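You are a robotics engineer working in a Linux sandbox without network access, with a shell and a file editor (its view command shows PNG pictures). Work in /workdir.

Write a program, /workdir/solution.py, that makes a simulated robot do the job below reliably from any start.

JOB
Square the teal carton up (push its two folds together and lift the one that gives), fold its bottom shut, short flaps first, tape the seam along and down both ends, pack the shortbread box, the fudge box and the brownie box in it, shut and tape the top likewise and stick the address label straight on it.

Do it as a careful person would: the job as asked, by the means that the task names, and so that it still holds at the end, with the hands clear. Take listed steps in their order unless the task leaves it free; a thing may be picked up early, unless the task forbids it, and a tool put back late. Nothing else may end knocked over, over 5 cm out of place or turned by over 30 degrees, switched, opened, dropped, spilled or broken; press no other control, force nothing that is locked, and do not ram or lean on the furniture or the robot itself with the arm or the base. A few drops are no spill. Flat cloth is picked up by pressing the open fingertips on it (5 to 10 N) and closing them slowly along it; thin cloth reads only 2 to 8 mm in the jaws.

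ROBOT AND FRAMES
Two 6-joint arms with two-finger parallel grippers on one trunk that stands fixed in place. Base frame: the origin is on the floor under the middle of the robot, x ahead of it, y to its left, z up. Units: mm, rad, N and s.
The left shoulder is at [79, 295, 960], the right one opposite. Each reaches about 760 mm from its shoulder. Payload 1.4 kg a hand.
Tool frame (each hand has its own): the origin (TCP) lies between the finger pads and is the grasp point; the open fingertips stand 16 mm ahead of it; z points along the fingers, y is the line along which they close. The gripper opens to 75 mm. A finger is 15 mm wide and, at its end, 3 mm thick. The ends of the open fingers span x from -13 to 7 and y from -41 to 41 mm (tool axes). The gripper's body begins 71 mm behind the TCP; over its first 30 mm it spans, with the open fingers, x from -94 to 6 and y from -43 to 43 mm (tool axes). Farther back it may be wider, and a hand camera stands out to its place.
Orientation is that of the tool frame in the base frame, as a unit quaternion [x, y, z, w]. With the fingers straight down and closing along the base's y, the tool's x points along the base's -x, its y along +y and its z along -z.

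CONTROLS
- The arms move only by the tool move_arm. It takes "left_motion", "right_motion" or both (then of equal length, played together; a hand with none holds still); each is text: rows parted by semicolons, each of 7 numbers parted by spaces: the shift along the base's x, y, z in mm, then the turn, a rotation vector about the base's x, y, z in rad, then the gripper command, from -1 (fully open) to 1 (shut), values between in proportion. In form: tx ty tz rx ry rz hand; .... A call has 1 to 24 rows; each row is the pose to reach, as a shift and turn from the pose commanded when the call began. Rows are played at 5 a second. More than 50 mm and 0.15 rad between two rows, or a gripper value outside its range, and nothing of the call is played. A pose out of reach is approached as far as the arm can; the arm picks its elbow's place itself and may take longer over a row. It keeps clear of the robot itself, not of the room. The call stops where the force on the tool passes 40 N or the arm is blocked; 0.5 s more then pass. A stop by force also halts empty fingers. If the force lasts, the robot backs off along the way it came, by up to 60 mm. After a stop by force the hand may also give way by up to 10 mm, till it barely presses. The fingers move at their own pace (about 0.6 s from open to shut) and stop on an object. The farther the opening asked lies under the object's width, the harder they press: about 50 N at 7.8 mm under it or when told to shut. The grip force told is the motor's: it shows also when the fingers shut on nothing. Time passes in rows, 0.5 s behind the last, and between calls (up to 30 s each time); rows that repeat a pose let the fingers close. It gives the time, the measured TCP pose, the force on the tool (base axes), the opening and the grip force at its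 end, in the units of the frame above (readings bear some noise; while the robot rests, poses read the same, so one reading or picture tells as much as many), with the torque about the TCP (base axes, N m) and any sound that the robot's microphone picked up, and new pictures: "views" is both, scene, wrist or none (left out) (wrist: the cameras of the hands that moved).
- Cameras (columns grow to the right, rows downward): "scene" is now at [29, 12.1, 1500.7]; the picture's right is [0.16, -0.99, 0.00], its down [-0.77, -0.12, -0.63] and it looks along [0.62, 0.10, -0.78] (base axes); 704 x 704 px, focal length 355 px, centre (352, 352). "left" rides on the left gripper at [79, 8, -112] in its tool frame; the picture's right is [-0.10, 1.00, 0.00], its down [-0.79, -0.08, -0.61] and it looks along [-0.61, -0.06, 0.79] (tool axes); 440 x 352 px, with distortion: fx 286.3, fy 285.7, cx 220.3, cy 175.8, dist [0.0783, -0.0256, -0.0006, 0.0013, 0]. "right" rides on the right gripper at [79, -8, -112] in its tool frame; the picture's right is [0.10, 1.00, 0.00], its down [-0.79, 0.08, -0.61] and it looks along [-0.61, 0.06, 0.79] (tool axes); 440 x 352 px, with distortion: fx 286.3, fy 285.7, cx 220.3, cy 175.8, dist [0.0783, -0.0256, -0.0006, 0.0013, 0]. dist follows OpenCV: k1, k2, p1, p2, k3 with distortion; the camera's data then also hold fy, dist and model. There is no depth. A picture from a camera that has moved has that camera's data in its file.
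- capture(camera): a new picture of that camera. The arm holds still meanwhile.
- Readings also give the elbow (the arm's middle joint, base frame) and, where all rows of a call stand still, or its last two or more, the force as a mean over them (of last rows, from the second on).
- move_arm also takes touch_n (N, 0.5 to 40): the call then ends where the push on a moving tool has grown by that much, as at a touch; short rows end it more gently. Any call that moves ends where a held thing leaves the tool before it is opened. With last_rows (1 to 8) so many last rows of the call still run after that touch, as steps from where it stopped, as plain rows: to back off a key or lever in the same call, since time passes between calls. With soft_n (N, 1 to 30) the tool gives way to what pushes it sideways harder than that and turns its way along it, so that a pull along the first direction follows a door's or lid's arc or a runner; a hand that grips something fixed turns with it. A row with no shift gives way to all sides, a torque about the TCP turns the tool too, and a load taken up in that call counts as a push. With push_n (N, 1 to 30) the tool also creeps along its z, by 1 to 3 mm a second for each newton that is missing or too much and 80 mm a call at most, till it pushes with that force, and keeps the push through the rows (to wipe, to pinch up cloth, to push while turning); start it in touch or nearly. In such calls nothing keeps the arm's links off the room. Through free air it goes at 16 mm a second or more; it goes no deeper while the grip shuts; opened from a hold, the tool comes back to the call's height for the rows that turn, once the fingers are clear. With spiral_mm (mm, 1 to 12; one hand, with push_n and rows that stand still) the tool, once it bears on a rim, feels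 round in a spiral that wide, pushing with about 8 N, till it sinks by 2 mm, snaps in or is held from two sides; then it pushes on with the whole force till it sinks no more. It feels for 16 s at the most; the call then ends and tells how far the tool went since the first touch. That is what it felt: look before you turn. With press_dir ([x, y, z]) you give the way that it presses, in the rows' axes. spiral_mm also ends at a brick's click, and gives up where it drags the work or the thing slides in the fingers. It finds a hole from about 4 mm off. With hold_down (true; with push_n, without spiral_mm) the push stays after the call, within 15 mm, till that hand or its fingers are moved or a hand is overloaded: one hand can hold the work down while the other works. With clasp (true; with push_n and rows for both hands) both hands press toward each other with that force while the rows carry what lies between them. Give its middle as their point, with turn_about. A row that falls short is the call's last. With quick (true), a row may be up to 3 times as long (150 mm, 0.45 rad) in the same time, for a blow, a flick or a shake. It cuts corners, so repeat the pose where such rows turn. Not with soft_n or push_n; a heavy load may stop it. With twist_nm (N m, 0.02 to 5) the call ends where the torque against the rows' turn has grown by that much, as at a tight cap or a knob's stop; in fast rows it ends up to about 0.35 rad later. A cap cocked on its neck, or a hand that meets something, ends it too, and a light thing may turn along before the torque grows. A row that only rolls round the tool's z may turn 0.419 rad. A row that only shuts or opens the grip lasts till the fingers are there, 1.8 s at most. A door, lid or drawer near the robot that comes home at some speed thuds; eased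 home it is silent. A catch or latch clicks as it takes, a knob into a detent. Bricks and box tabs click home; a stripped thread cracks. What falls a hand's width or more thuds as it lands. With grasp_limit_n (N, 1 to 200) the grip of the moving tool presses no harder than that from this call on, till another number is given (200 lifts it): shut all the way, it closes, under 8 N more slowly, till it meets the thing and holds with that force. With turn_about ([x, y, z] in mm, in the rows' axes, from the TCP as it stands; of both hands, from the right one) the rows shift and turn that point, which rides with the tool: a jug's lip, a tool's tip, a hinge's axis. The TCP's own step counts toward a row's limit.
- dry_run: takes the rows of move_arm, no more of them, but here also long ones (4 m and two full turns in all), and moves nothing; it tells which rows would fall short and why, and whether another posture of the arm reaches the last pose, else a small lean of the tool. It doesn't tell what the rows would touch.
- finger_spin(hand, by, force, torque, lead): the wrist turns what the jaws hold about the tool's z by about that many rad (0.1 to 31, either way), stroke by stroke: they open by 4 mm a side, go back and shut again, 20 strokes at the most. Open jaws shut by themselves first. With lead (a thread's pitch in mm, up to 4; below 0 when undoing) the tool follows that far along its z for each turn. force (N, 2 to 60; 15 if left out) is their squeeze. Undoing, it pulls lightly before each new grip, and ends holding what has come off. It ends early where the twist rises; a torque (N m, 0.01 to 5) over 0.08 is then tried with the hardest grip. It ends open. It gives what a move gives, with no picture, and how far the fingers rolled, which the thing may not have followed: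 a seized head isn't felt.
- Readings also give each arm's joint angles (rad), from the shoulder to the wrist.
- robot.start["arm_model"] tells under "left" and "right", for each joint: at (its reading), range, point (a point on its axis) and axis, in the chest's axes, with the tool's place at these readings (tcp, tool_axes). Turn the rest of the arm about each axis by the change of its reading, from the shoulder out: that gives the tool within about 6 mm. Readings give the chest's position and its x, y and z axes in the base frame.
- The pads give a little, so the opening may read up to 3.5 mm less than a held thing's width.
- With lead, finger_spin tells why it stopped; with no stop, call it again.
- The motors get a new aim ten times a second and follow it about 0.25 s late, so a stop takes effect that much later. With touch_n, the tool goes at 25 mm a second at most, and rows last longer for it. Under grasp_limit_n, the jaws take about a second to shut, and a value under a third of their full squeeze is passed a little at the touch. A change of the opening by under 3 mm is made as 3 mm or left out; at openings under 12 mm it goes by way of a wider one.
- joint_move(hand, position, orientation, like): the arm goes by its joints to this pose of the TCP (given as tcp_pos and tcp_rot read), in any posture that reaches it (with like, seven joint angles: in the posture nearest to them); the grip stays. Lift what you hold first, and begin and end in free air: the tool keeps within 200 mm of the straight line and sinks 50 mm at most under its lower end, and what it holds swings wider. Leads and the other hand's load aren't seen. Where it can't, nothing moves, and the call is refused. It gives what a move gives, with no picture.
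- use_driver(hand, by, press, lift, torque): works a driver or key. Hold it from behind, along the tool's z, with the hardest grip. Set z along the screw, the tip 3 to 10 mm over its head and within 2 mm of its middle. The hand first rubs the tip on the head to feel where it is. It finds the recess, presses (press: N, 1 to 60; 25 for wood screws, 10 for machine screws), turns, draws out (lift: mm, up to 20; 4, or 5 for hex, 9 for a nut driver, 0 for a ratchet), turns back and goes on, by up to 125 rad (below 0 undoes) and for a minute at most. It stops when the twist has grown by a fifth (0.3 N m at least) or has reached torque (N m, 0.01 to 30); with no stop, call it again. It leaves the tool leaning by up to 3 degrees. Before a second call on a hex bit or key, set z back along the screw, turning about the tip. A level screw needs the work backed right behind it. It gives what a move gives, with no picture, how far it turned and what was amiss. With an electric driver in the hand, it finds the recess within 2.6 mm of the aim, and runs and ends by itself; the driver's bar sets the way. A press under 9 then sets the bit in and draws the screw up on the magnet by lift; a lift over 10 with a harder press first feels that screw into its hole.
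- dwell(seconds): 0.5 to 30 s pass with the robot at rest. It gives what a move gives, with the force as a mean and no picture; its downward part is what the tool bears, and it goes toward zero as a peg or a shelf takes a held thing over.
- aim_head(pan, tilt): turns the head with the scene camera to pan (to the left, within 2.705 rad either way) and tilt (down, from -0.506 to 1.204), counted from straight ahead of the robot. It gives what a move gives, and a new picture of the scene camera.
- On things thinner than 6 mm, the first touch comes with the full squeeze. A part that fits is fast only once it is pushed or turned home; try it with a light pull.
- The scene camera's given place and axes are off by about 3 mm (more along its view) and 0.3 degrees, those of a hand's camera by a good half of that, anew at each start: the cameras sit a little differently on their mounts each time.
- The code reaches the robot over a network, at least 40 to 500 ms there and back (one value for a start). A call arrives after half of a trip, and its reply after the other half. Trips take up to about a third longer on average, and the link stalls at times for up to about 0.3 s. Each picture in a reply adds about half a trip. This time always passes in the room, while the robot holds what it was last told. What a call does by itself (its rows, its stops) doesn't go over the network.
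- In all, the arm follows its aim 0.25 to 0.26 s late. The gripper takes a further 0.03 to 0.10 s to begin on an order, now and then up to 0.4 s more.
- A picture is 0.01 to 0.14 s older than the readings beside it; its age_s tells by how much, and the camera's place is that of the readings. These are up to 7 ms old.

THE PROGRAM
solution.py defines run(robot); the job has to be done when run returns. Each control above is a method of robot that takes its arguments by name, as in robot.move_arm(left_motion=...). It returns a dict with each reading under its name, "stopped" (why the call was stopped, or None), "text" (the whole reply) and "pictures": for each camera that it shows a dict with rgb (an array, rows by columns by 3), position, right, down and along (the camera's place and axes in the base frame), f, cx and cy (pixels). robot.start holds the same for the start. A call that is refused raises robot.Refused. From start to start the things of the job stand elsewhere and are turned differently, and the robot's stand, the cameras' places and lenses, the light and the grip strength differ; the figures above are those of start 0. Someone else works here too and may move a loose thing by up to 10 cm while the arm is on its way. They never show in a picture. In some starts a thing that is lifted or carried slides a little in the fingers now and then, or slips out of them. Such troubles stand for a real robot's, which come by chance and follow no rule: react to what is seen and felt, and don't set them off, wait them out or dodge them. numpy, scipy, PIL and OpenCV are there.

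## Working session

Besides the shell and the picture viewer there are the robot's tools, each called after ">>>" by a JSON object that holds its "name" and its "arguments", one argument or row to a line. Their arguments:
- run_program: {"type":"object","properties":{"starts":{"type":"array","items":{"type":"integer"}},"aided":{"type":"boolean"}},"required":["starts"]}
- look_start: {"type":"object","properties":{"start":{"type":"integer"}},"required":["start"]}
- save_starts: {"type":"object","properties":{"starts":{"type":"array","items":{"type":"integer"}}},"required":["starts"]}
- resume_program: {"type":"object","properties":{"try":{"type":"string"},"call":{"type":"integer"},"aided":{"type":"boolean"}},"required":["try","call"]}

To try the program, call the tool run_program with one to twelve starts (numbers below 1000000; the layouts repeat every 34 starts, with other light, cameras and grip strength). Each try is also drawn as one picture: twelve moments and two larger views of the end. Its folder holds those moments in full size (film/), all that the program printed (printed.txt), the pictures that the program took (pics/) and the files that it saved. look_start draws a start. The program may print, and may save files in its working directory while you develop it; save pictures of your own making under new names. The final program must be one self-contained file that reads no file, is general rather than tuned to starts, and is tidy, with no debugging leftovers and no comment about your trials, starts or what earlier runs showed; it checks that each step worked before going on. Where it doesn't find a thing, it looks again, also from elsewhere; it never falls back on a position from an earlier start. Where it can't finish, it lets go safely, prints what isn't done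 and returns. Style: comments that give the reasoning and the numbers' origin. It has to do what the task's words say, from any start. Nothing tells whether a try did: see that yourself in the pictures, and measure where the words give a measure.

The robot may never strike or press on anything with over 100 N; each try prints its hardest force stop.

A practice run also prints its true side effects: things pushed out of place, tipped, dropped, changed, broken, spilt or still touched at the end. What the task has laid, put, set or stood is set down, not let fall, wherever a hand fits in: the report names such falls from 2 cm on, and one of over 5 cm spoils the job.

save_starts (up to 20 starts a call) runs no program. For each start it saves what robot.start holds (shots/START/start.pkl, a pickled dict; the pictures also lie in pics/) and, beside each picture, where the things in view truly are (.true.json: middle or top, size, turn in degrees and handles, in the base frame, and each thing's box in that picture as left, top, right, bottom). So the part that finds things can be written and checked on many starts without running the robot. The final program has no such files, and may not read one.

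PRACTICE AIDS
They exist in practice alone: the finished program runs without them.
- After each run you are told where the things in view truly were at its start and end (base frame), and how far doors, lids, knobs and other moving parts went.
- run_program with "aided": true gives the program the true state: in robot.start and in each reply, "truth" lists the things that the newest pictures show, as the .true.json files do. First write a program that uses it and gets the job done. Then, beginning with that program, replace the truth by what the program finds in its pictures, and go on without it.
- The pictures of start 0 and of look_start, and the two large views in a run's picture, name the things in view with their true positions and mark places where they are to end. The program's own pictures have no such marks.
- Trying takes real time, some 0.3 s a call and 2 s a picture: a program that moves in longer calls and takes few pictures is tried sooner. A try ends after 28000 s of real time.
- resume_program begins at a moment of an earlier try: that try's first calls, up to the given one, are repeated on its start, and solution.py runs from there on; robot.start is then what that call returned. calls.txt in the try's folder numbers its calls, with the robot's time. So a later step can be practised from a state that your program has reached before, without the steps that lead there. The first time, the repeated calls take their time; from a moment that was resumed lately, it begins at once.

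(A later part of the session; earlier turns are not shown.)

```bash
cd /workdir; cat v2/e_steps.py v2/f_tape.py v2/g_pack.py
```

```text
# ------------------------------------------------------------ squaring up

def flap_hand(c, dip, skew, side):
    """The right hand pointing along the back wall's bottom flap when that is raised by dip.

    Its camera is on the right, unless the carton is turned so far left that the wrist can't roll there.
    """
    along = c.R @ vec(0, np.cos(dip), -np.sin(dip))
    return axes(along * np.cos(skew) - c.R[:, 0] * np.sin(skew), x=c.R[:, 0] * side)


def lower_finger(p, R, width, force=ZERO):
    """The key that puts the tip of the lower finger at p."""
    return Key(p + R[:, 1] * np.sign(R[2, 1]) * width / 2, R, width, force)


PRY_X = -75.0  # along the back wall's flap, from its middle: here the front wall's flap lies flat beneath it, 5 mm lower
GRIP_X, GRIP_REACH = -10.0, 25.0


def crease(c, x=GRIP_X):
    return c.at(*(c.rise + (x, -RIM['long'], CARD / 2)))


def raised(c, dip):
    """Unit vectors out along the back wall's bottom flap, and off its outer face."""
    return c.R @ vec(0, -np.cos(dip), np.sin(dip)), c.R @ vec(0, np.sin(dip), np.cos(dip))


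def flap_edge(c, angle, x=PRY_X):
    out, off = raised(c, angle)
    return crease(c, x) + FLAP * out - CARD / 2 * off


def flap_key(c, dip, skew, side, x=GRIP_X, reach=GRIP_REACH, width=0.0):
    return Key(crease(c, x) + reach * raised(c, dip)[0], flap_hand(c, dip, skew, side), width)


def pick_flap_keys(c, v, side):
    """The left hand holds the flat carton down; the right wedges the upper flap's edge up, bends it and takes it."""
    turn, dip, lift, skew, x, y = v
    z = heading(turn, dip)
    hold = Key(c.at(x, y, CARD), axes(z, y=cross(Z, z)), 75)
    R = flap_hand(c, lift, 0, side)
    right = [lower_finger(flap_edge(c, 0) + 12 * c.R[:, 1] + 60 * Z, R, PRY_WIDTH)]
    for angle, over in ((0, 6), (rad(27), 20)):
        right.append(lower_finger(flap_edge(c, angle) + over * R[:, 2], R, PRY_WIDTH, 6 * raised(c, lift)[1]))
    right += [flap_key(c, angle, 0, side, PRY_X, 55).but(torque=-LONG_NM * c.R[:, 0]) for angle in (lift, rad(60))]
    right += [flap_key(c, lift, 0, side, PRY_X, 55, 40), flap_key(c, lift, skew, side, reach=50, width=40), flap_key(c, lift, skew, side, width=16)]
    return {'left': [hold.but(60 * Z)] + [hold.but(force=-HOLD_N * Z - 2 * c.R[:, 1])] * 7, 'right': right}


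HOLD_N = 16.0
PRY_WIDTH = 36.0
LONG_NM = 0.4


def swing_stages(c, v):
    """The carton as the left fold is pushed toward the right one and that rises."""
    return [c.but(x=c.x + shift[0], y=c.y + shift[1], shear=shear) for shear in rad(np.arange(4, 105, 10))
            for shift in [c.R @ vec(v[5], v[6], 0) * np.clip(shear / rad(80) - 0.3, 0, 1)]]


def swing_keys(c, v, side):
    turn, dip0, dip1, lift, skew = v[:5]
    left, right = [], []
    for now in swing_stages(c, v):
        wall = c.R @ now.rise / SHORT
        push = (5 - 1.1 * now.shear) * cross(c.R[:, 1], wall)
        z = heading(turn, dip0 + (dip1 - dip0) * min(1, now.shear / rad(80)))
        left.append(Key(now.at(-LONG / 2, -20, 0) + 28 * wall - 5 * unit(push), axes(z, x=cross(z, Z)), 0, push))
        key = flap_key(now, lift, skew, side)
        right.append(key.but(force=-push, torque=cross(left[-1].p - key.p, -push) / 1000))
    return {'left': left, 'right': right}


def overbend_stages(c):
    return [c.but(shear=s) for s in np.linspace(c.shear, rad(135), 4)]


def overbend_keys(c, lift, skew, side):
    keys = []
    for now in overbend_stages(c):
        key, force = flap_key(now, lift, skew, side), -5 * Z - c.R[:, 0] * (now.shear < rad(125))
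        keys.append(key.but(force=force, torque=cross(now.at(-70, -RIM['long'], 0) - key.p, force) / 1000))
    return keys


def with_flap(c, dip):
    return c.but(flaps={**c.flaps, (BOTTOM, 'back'): -dip})


def plan_square(c, things):
    side = 1 if inverse('right', crease(c), flap_hand(c, rad(55), 0, 1))[1] > 0.15 else -1
    pick, m1 = best(lambda v: np.r_[rate(pick_flap_keys(c, v, side), things, table=False), 45 - v[5] / 3, 25 + v[4] / 4, 90 - 85 * v[2]],
                    [*rad([-65, 70, 45, 0]), 20, 10], [*rad([-110, 55, 35, -30]), -30, -20], [*rad([-20, 85, 55, 30]), 80, 45])

    def margins(v):
        v[4] = pick[3]
        stages = swing_stages(c, v)
        keys = {h: k[::2] for h, k in swing_keys(c, v, side).items()}
        bent = overbend_stages(stages[-1])
        walls = np.vstack([s.panels()[name].corners() for s in bent[1::2] for name in ('left', (TOP, 'left'), (BOTTOM, 'left'))])
        return np.r_[rate(keys, things, lambda i: [stages[2 * i].panels()[n] for n in ('left', (BOTTOM, 'left'), (BOTTOM, 'front'))], 35),
                     rate({'right': overbend_keys(stages[-1], *v[3:5], side)[1::2]}, things),
                     min(b.distance(walls).min() for b in things), v[5] - 25, 50 - abs(v[6]) / 2]
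    swing, m2 = best(margins, [*rad([-70, 70, 42, 35, 0]), 70, 0], [*rad([-100, 45, 30, 25, -35]), 0, 0], [*rad([-35, 85, 70, 50, 35]), 100, 40])
    return pick, swing, side, m1, m2


# ------------------------------------------------------------- standing up

def hanging(c, key):
    """Corners of a carton held by its flap, in the tool's axes."""
    return (np.vstack([b.corners() for b in c.blocks()]) - key.p) @ key.R


def stand_keys(c, key, to, dip, skew, side):
    """Half a turn of the wrist swings the carton from lying to hanging by its flap, with that end up."""
    flap = with_flap(to, 0.7 * dip).panels()[BOTTOM, 'back']
    along = -flap.R[:, 1]
    R = axes(along * np.cos(skew) - to.R[:, 0] * np.sin(skew), x=to.R[:, 0] * side)
    end = Key(flap.at(0, GRIP_REACH - FLAP / 2, 0) + GRIP_X * to.R[:, 0], R)
    corners = np.vstack([hanging(with_flap(c, dip), key), hanging(with_flap(c, dip - rad(25)), key)])
    q0, q1 = solve('right', [key, end])[0]
    keys = [key.but(25 * Z)]
    for part in np.linspace(0, 1, 9):
        R = forward('right', q0 + (q1 - q0) * part)[1]
        p = key.p + (end.p - key.p) * part
        p[2] = TABLE + 20 - (corners @ R[2]).min()
        keys.append(Key(p, R, 0, Z))
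    return keys + [end.but(force=-2 * Z)], corners


# ------------------------------------------------------------ turning over

CLASP = 6.0  # N; the carton weighs 1 N, and still swivels freely between two fingertips at this force
PIVOT = RIM['short'] - 12  # from the middle of a short wall toward the top: 23 mm past the centre of gravity


def clasp_key(c, hand, pivot, v):
    """A corner of the shut fingertips on the short wall on the hand's own side."""
    turn, dip, roll = v[:3] if hand == 'left' else v[3:]
    inward = SIDE[hand] * c.R[:, 0]
    z = heading(azimuth(inward) + turn, dip)
    R = axes(z, y=cross(Z, z)) @ spin(2, roll)
    return Key(pivot - (LONG / 2 + CARD) * inward + R @ (np.clip(inward @ R * 3, -1, 1) * (7, 3, 0)), R, 0, CLASP * inward)


def upend_keys(c, to, aside, v):
    """Lifted between two fingertips near its open rim, the carton swings round by its own weight.

    The pivot lies a little aside of the middle, so that it starts to swing, and in a known direction.
    """
    start, end = [now.middle + now.R @ vec(0, PIVOT, aside) for now in (c, to)]
    over = vec(*(start + end)[:2] / 2, TABLE + 145)
    paths = {}
    for hand in HANDS:
        keys = [clasp_key(now, hand, p, v) for now, p in ((c, start), (c, over), (to, end))]
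        first, last = [[k.but(-gap * unit(k.force), force=ZERO) for gap in (25, 0)] for k in keys[::2]]
        paths[hand] = first + [keys[0], keys[1].but(weight=0.5), keys[2]] + last[::-1]
    return paths


def plan_upend(c, to, aside, things, rounds=150):
    # The ends of the carton sweep discs about the pivot, which the hands keep off.
    def margins(_, v):
        keys = {h: [k[i] for i in (0, 2, 3, 4, 6)] for h, k in upend_keys(c, to, aside, v).items()}
        middles = (keys['left'][i].p / 2 + keys['right'][i].p / 2 for i in range(5))
        swept = [[Block(m, spin(2, c.yaw), (LONG + 2 * CARD, 260, 260))] for m in middles]
        slant = [abs(k[1].R[:, :2].T @ unit(k[1].force)).min() for k in keys.values()]
        return np.r_[rate(keys, things, swept.__getitem__, 30), 150 * min(slant)]
    firsts = [[0.3, 0.55, 0, -1.0, 0.65, roll] for roll in (0.4, 1.0, 1.6)]
    _, v, margin = best_of(margins, [(None, first, [-0.7, 0.4, -1.8, -1.4, 0.4, -1.8], [0.7, 1.0, 1.8, 0.3, 1.2, 1.8]) for first in firsts], rounds)
    return upend_keys(c, to, aside, v), margin, v


# ---------------------------------------------------------------- folding

def upper_end(c):
    return BOTTOM if c.turns == 1 else TOP


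def long_walls(c):
    """Of a standing carton, the wall toward the robot and the one away from it."""
    return ('front', 'back') if c.turns == 1 else ('back', 'front')


def folded(c, walls, angle):
    return c.but(flaps={**c.flaps, **{(upper_end(c), wall): angle for wall in walls}})


def on_flap(c, wall, angle, reach, aside):
    """A point on the outer face of an upper flap that is folded by angle, and the face's normal."""
    flap = folded(c, [wall], angle).panels()[upper_end(c), wall]
    across = c.R[:, 0] if wall in ('front', 'back') else cross(Z, c.R[:, 0])
    return flap.at(0, reach - FLAP / 2, CARD / 2) + aside * across, flap.R[:, 2]




def grip_key(c, name, angle, reach, aside, skew, side):
    """The fingers on both faces of a flap that is folded by angle, pointing at its crease."""
    flap = c.but(flaps={**c.flaps, name: angle}).panels()[name]
    across, along = flap.R[:, 0], flap.R[:, 1]
    R = axes(across * np.sin(skew) - along * np.cos(skew), x=across * side)
    return Key(flap.at(aside, reach - FLAP / 2, 0), R)


def bend_keys(c, wall, v, side):
    """A flap is bent by turning the hand that grips it: that puts no sideways force on the light carton."""
    aside, skew, end = v
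    name, short = (upper_end(c), wall), wall in HANDS
    keys = [grip_key(c, name, angle, 52, aside, skew, side) for angle in np.linspace(c.flaps[name], end, 6)]
    hinge = unit(cross(*[c.but(flaps={**c.flaps, name: a}).panels()[name].R[:, 1] for a in (0, 1)]))
    rest = grip_key(c, name, 0.58 * end, 52, aside, skew, side)
    # Enough weight is put on the wall below for the crease's torque not to tip the carton.
    down, wall_top = -(2.5 if short else 5) * Z, c.panels()[wall].middle
    torque = (SHORT_NM if short else LONG_NM) * hinge
    return ([keys[0].but(-55 * keys[0].R[:, 2], width=40), keys[0].but(width=40), keys[0]]
            + [k.but(force=down, torque=torque + (not short) * cross(wall_top - k.p, down) / 1000) for k in keys[1:]]
            + [rest, rest.but(width=30), rest.but(-55 * rest.R[:, 2], width=30)])


def plan_bend(c, wall, things, rounds=80):
    others = [b for name, b in c.panels().items() if name != (upper_end(c), wall)]
    if wall in HANDS:
        ranges = [([-30 * skew, skew, rad(48)], [-30, -0.9, rad(42)], [30, 0.9, rad(60)]) for skew in (-0.6, 0, 0.6)]
    else:  # a long flap is taken by a corner, so that the hand stays beyond the carton's end
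        ranges = [([81 * s, -skew * s, rad(76)], [81 * s, min(-0.7 * s, -1.6 * s), rad(73)], [81 * s, max(-0.7 * s, -1.6 * s), rad(77)])
                  for s in (1, -1) for skew in (0.9, 1.4)]

    def margins(way, v):
        keys = bend_keys(c, wall, v, way[1])
        return np.r_[rate({way[0]: [keys[i] for i in (0, 1, 5, 7)]}, things, lambda i: others, 30), (v[2] - rad(25)) * 80]
    (hand, side), v, margin = best_of(margins, [((h, s), *r) for h in HANDS for s in (1, -1) for r in ranges], rounds)
    return hand, bend_keys(c, wall, v, side), margin, v


SHORT_NM = 0.25
LEVER = 55.0
OVERBENT = rad(142)  # a flap springs back to 0.6 of the angle at which it was held


def short_key(c, hand, angle, push, v, lever=LEVER):
    """A fingertip on the short flap on the hand's own side."""
    turn0, turn1, dip0, dip1, roll, aside = v[:6] if hand == 'left' else v[6:]
    inward, part = SIDE[hand] * c.R[:, 0], np.clip((angle - rad(30)) / (OVERBENT - rad(30)), 0, 1)
    p, normal = on_flap(c, hand, angle, lever, aside)
    z = heading(azimuth(inward) + SIDE[hand] * (turn0 + (turn1 - turn0) * part), dip0 + (dip1 - dip0) * part)
    R = axes(z, x=-inward) @ spin(2, SIDE[hand] * roll)
    # The flap trails the aim, and a push that leans toward the crease would slide the tip there.
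    return Key(p + R @ (np.clip(normal @ R * 3, -1, 1) * (7, 3, 0)), R, 0, -push * on_flap(c, hand, angle - rad(18), lever, aside)[1])


def short_state(c, hand, tip):
    """How far a short flap is folded if this fingertip lies on it, and how far from the crease that is."""
    inward = SIDE[hand] * c.R[:, 0]
    offset = tip - c.middle + (LONG + CARD) / 2 * inward - RIM['short'] * Z
    return np.arctan2(offset @ inward, offset[2]) + 5 / LEVER, np.hypot(offset @ inward, offset[2])


def plan_short(c, things, rounds=300):
    """Both short flaps are pushed in at once, so that the light carton stays where it is."""
    fixed = [b for name, b in c.panels().items() if name in HANDS or name in ((upper_end(c), 'front'), (upper_end(c), 'back'))]

    def margins(_, v):
        keys = {h: [short_key(c, h, a, SHORT_NM * 1000 / LEVER, v) for a in (rad(30), rad(70), rad(105), OVERBENT)] for h in HANDS}
        return rate(keys, things, lambda i: fixed, 15)
    low, high = [-0.5, -0.5, rad(35), rad(62), -0.5, -48] * 2, [1.2, 1.5, rad(70), rad(88), 1.7, 10] * 2
    firsts = [[0.3, 0.3, rad(48), rad(68), roll, -25 * roll] * 2 for roll in (0, 0.7, 1.4)]
    return best_of(margins, [(None, first, low, high) for first in firsts], rounds)[1:]


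def drag_keys(c, to, wall, v, side):
    """A standing carton is drawn to another place by one of its upper flaps."""
    name = upper_end(c), wall
    stages = [c.but(yaw=c.yaw + (to.yaw - c.yaw) * part).moved_to(c.middle + (to.middle - c.middle) * part) for part in np.linspace(0, 1, 5)]
    keys = [grip_key(now, name, c.flaps[name], 40, *v, side) for now in stages]
    first, last = keys[0].but(width=40), keys[-1].but(width=30)
    return [first.but(-65 * first.R[:, 2]), first, keys[0]] + [k.but(5 * Z) for k in keys] + [keys[-1], last, last.but(-65 * last.R[:, 2])], stages


def plan_drag(c, to, things, rounds=40):
    def margins(way, v):
        hand, wall, side = way
        keys, stages = drag_keys(c, to, wall, v, side)
        others = [[b for name, b in now.panels().items() if name != (upper_end(c), wall)] for now in stages[::4]]
        return rate({hand: [keys[i] for i in (0, 1, -2, -1)]}, things, lambda i: others[i // 2], 30)
    ways = [(h, w, s) for h in HANDS for w in WALLS for s in (1, -1) if abs(c.flaps[upper_end(c), w]) < rad(50)]
    (hand, wall, side), v, margin = best_of(margins, [(way, [0, 0], [-25, -0.7], [25, 0.7]) for way in ways], rounds)
    return hand, drag_keys(c, to, wall, v, side)[0], margin, v


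# ------------------------------------------------------------------ taping
# The gun's own axes: x from handle to nose, y toward the side with the roll, z off the table
# when it lies there; the origin is the middle of its roller.

ROLLER = 12.0
GUN_WEIGHT, GUN_CENTRE = 4.6, vec(-135, 45, 0)
GUN_BALLS = vec([[x, 29, 0, 19] for x in (-280, -250, -220, -190)] + [[0, 0, z, 13] for z in (-17, 17)] + [[-40, 22, 0, 30]]
                + [[-113 + 25 * np.cos(a), 58 + 25 * np.sin(a), 0, 38] for a in rad(np.arange(0, 360, 60))])


def gun_grip(lean, way, along):
    """Fingertips and tool axes, in the gun's axes, for a grip on its handle; way 1 has the camera toward the nose."""
    return vec(along - 235, 29, -17), axes(vec(np.sin(lean), 0, -np.cos(lean)), x=way * X)


WORK_GRIP = gun_grip(rad(10), 1, 52)


def gun_key(roller, G, force=ZERO, grip=None):
    grip = grip or WORK_GRIP
    p, R = roller + G @ grip[0], G @ grip[1]
    return Key(p, R, 0, force, cross(roller - p, force) / 1000, GUN_WEIGHT, (GUN_CENTRE - grip[0]) @ grip[1])


def gun_held(grip=WORK_GRIP):
    return np.column_stack([(GUN_BALLS[:, :3] - grip[0]) @ grip[1], GUN_BALLS[:, 3]])


def gun_axes(ahead, pitch):
    """The gun standing on its roller; at a pitch over a right angle its handle leans ahead."""
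    nose, side = ahead * np.cos(pitch) - Z * np.sin(pitch), cross(Z, ahead)
    return np.column_stack([nose, cross(side, nose), side])


def lid(c):
    """The middle of the seam on a standing carton whose upper flaps are shut."""
    return c.middle + (RIM['long'] + CARD / 2) * Z


def roller_at(c, gone):
    """The roller's middle, and the way it presses, so far along the tape from the middle of the seam."""
    ahead, half, bend = -c.R[:, 0], LONG / 2 + CARD, ROLLER * np.pi / 2
    over = max(abs(gone) - half, 0)
    turn = min(over, bend) / ROLLER
    out = Z * np.cos(turn) + np.sign(gone) * ahead * np.sin(turn)
    return lid(c) + ahead * np.clip(gone, -half, half) + ROLLER * out - max(over - bend, 0) * Z, -out


def tape_key(c, gone, pitch, press, off=0.0):
    roller, inward = roller_at(c, gone)
    return gun_key(roller - off * inward, gun_axes(-c.R[:, 0], pitch), press * inward)


def seam_key(c, along, dip, turn=0.0, angle=np.pi / 2, press=14.0):
    """The left hand's fingertips, one on each long flap 60 mm from its crease, so far from the middle of the seam."""
    z = heading(c.yaw + turn, dip)
    p = lid(c) - along * c.R[:, 0] + (60 * np.cos(angle) + 7 * np.cos(dip)) * Z
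    width = min(75, SHORT + CARD - 120 * np.sin(angle))
    return Key(p, axes(z, y=cross(Z, c.R[:, 0])), width, -press * np.sin(angle) * Z)


def steady_key(c, v):
    """The left hand presses on the far flap, clear of the gun."""
    along, aside, turn, dip, roll = v
    z = heading(c.yaw + turn, dip)
    R = axes(z, y=cross(Z, z)) @ spin(2, roll)
    return Key(lid(c) - along * c.R[:, 0] + aside * cross(Z, c.R[:, 0]) + R @ (np.clip(3 * R[2], -1, 1) * (7, 3, 0)), R, 0, -13 * Z)


def plan_steady(c, things, last=rad(130)):
    keys, gun = [tape_key(c, g, p, 4) for g, p in ((0, rad(100)), (108, last), (180, last))], gun_held()
    body = [c.body()]

    def margins(_, v):
        key = steady_key(c, v)
        hand = arm_balls('left', solve('left', [key])[0], np.zeros(1))[0]
        gap = min((cdist(k.p + gun[:, :3] @ k.R.T, hand) - RADII - gun[:, 3:]).min() for k in keys)
        return np.r_[rate({'left': [key] * 3, 'right': keys}, things, lambda i: body, 25), gap]
    v, margin = best_of(margins, [(None, [70, 55, -0.55, 0.55, roll], [20, 40, -1.2, 0.45, -2], [80, 58, 0.3, 1.3, 2]) for roll in (-1.3, -0.5, 0.3)], 150)[1:]
    return steady_key(c, v), margin, v


# ----------------------------------------------------------------- packing

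BOXES = {'shortbread box': (120, 50, 38), 'fudge box': (90, 48, 32), 'brownie box': (75, 52, 36)}
SLOTS = {'shortbread box': (28, 39, rad(14)), 'fudge box': (47, -24, 0), 'brownie box': (52, -24, 0)}
GRIP_DEPTH = 14.0  # fingertips under a box's top: any deeper and the wrist would come between the flaps


def box_key(box, way, along, pitch, width=0.0, depth=None):
    """The jaws across a box, so far from its middle; way says toward which end the camera points."""
    ahead, up = way * box.R[:, 0], box.R[:, 2]
    R = axes(ahead * np.sin(pitch) - up * np.cos(pitch), x=ahead)
    return Key(box.middle + along * ahead + (box.size[2] / 2 - (depth or box.size[2] - 13)) * up, R, width)


def box_held(box, key):
    """Balls that cover a box in the hand."""
    points = [box.at(x, y, 0) for x in np.linspace(-1, 1, 4) * (box.size[0] / 2 - 12) for y in (-12, 12)]
    return np.column_stack([(points - key.p) @ key.R, np.full(8, box.size[2] / 2)])


def slot(c, name, end):
    """A box's place in the carton. All lie flat, since the short flaps are bent down to 38 mm over the floor.

    The fingers thicken by 16 degrees, so the first box is leant to get it near the far wall.
    """
    along, across, lean = SLOTS[name]
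    length, size = c.R[:, 0], vec(BOXES[name])
    middle = c.middle + end * along * length + across * cross(Z, length)
    middle[2] = TABLE + 2 * CARD + size[2] / 2 + 25 * lean + 1
    return Block(middle, spin(2, c.yaw) @ spin(0, lean), size)


def pack_keys(c, name, end, out, pitch):
    """Down between the flaps, the fingertips so far out from the carton's middle toward the camera's side."""
    place, length, width = slot(c, name, end), c.R[:, 0], cross(Z, c.R[:, 0])
    key = pack_grip(place, name, end, out, pitch, 0)
    lengthwise, across = [((c.middle - place.middle) @ a) * a for a in (length, width)]
    entry = from_vector(rad(16) * length) @ spin(2, c.yaw) @ place.R.T @ key.R  # the wrist can't point straight down so high
    return [key.but(178 * Z + 0.4 * lengthwise + 0.7 * across, R=entry), key.but(120 * Z + 0.1 * lengthwise + 0.6 * across),
            key.but(85 * Z + 0.5 * across), key.but(50 * Z), key]


def pack_grip(box, name, way, out, pitch, width=75.0):
    return box_key(box, way, out - SLOTS[name][0], pitch, width, GRIP_DEPTH)


def plan_pack(c, box, name, ends, things):
    def margins(way, v):
        grip = pack_grip(box, name, way[0], *v)
        return np.r_[rate({'right': [grip, grip.but(45 * Z)]}, things + c.blocks()),
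                     rate({'right': pack_keys(c, name, way[1], *v)[::2]}, things), 40 - abs(v[0] - 40)]
    return best_of(margins, [((take, end), [40, 0.27], [36, 0.22], [50, 0.36]) for take in (1, -1) for end in ends], 25)


def pick_key(box, way, along, pitch, skew, lean):
    """A far box is taken askew; it turns into the jaws as they shut."""
    key = box_key(box, way, along, pitch, 75)
    return key.but(R=spin(2, skew) @ from_vector(lean * box.R[:, 0]) @ key.R)


def plan_pick(hand, box, things):
    """The best grip on a box, as nearly square as reach allows."""
    def margins(way, v):
        grip = pick_key(box, way, *v)
        return np.r_[rate({hand: [grip, grip.but(35 * Z)]}, things, spare=60), 45 - 15 * abs(v[1]), 45 - 2 * abs(v[0] - 12 * v[1])]
    for skew, lean in ((0, 0), (0.2, 0), (0.38, 0.08)):
        choices = [(way, [12 * pitch, pitch, s, t], [-18, -0.87, -skew, -lean], [18, 0.7, skew, lean])
                   for way in (1, -1) for pitch in (-0.8, -0.3, 0.3, 0.7) for s in {-skew, skew} for t in {-lean, lean}]
        plan = best_of(margins, choices, 40, 2)
        if plan[2].min() > 15:
            break
    return plan


def plan_spot(box, name, hand, grip, things, edge, keep_clear):
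    """Where to put a box down, if possible so that the right hand can take it from there for packing."""
    spots = [Block((x, y, box.middle[2]), spin(2, yaw), box.size) for x in np.arange(edge + 40, 600, 25)
             for y in range(-480, 330, 25) for yaw in rad(np.arange(0, 360, 20))]
    outline = vec([[spot.at(x, y, 0) for x in np.linspace(-0.5, 0.5, 4) * box.size[0] for y in (-26, 26)] for spot in spots])
    room = np.min([b.distance(outline).min(1) - 8 for b in things + keep_clear] + [outline[..., 0].min(1) - edge + 20], 0)
    spots, room = [s for s, r in zip(spots, room) if r > 0], room[room > 0]
    puts = [box_key(spot, *grip, 75) for spot in spots]
    takes = [[pack_grip(spot, name, way, 40, 0.25) for spot in spots] for way in (1, -1)]

    def reach(hand, keys):
        return 100 * np.minimum(solve(hand, keys)[2], solve(hand, [k.but(45 * Z) for k in keys])[2])

    def worth(put, take):
        return np.minimum(put, 25) + 5 * np.minimum(put - 8, 0) + np.clip(take, -60, 25)

    def closely(i):
        put = rate({hand: [puts[i], puts[i].but(45 * Z)]}, things, spare=60).min()
        take = max(rate({'right': [keys[i], keys[i].but(45 * Z)]}, things).min() for keys in takes)
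        return worth(min(room[i], put), take)
    rough = worth(np.minimum(room, reach(hand, puts)), np.maximum(*[reach('right', keys) for keys in takes])) + 0.02 * np.minimum(room, 80)
    i = max(np.argsort(-rough)[:80], key=closely)
    return spots[i], closely(i)


def plan_relay(box, name, things, edge, keep_clear=()):
    """Hand, grip and new place for a box; None if neither hand gets hold of it."""
    plans = []
    for hand in HANDS:
        way, v, margin = plan_pick(hand, box, things)
        if margin.min() > 0:
            spot, worth = plan_spot(box, name, hand, (way, *v[:2]), things, edge, list(keep_clear))
            plans.append((worth + 2 * min(margin.min(), 20), hand, way, v, spot))
    return max(plans, key=lambda plan: plan[0], default=None)
```

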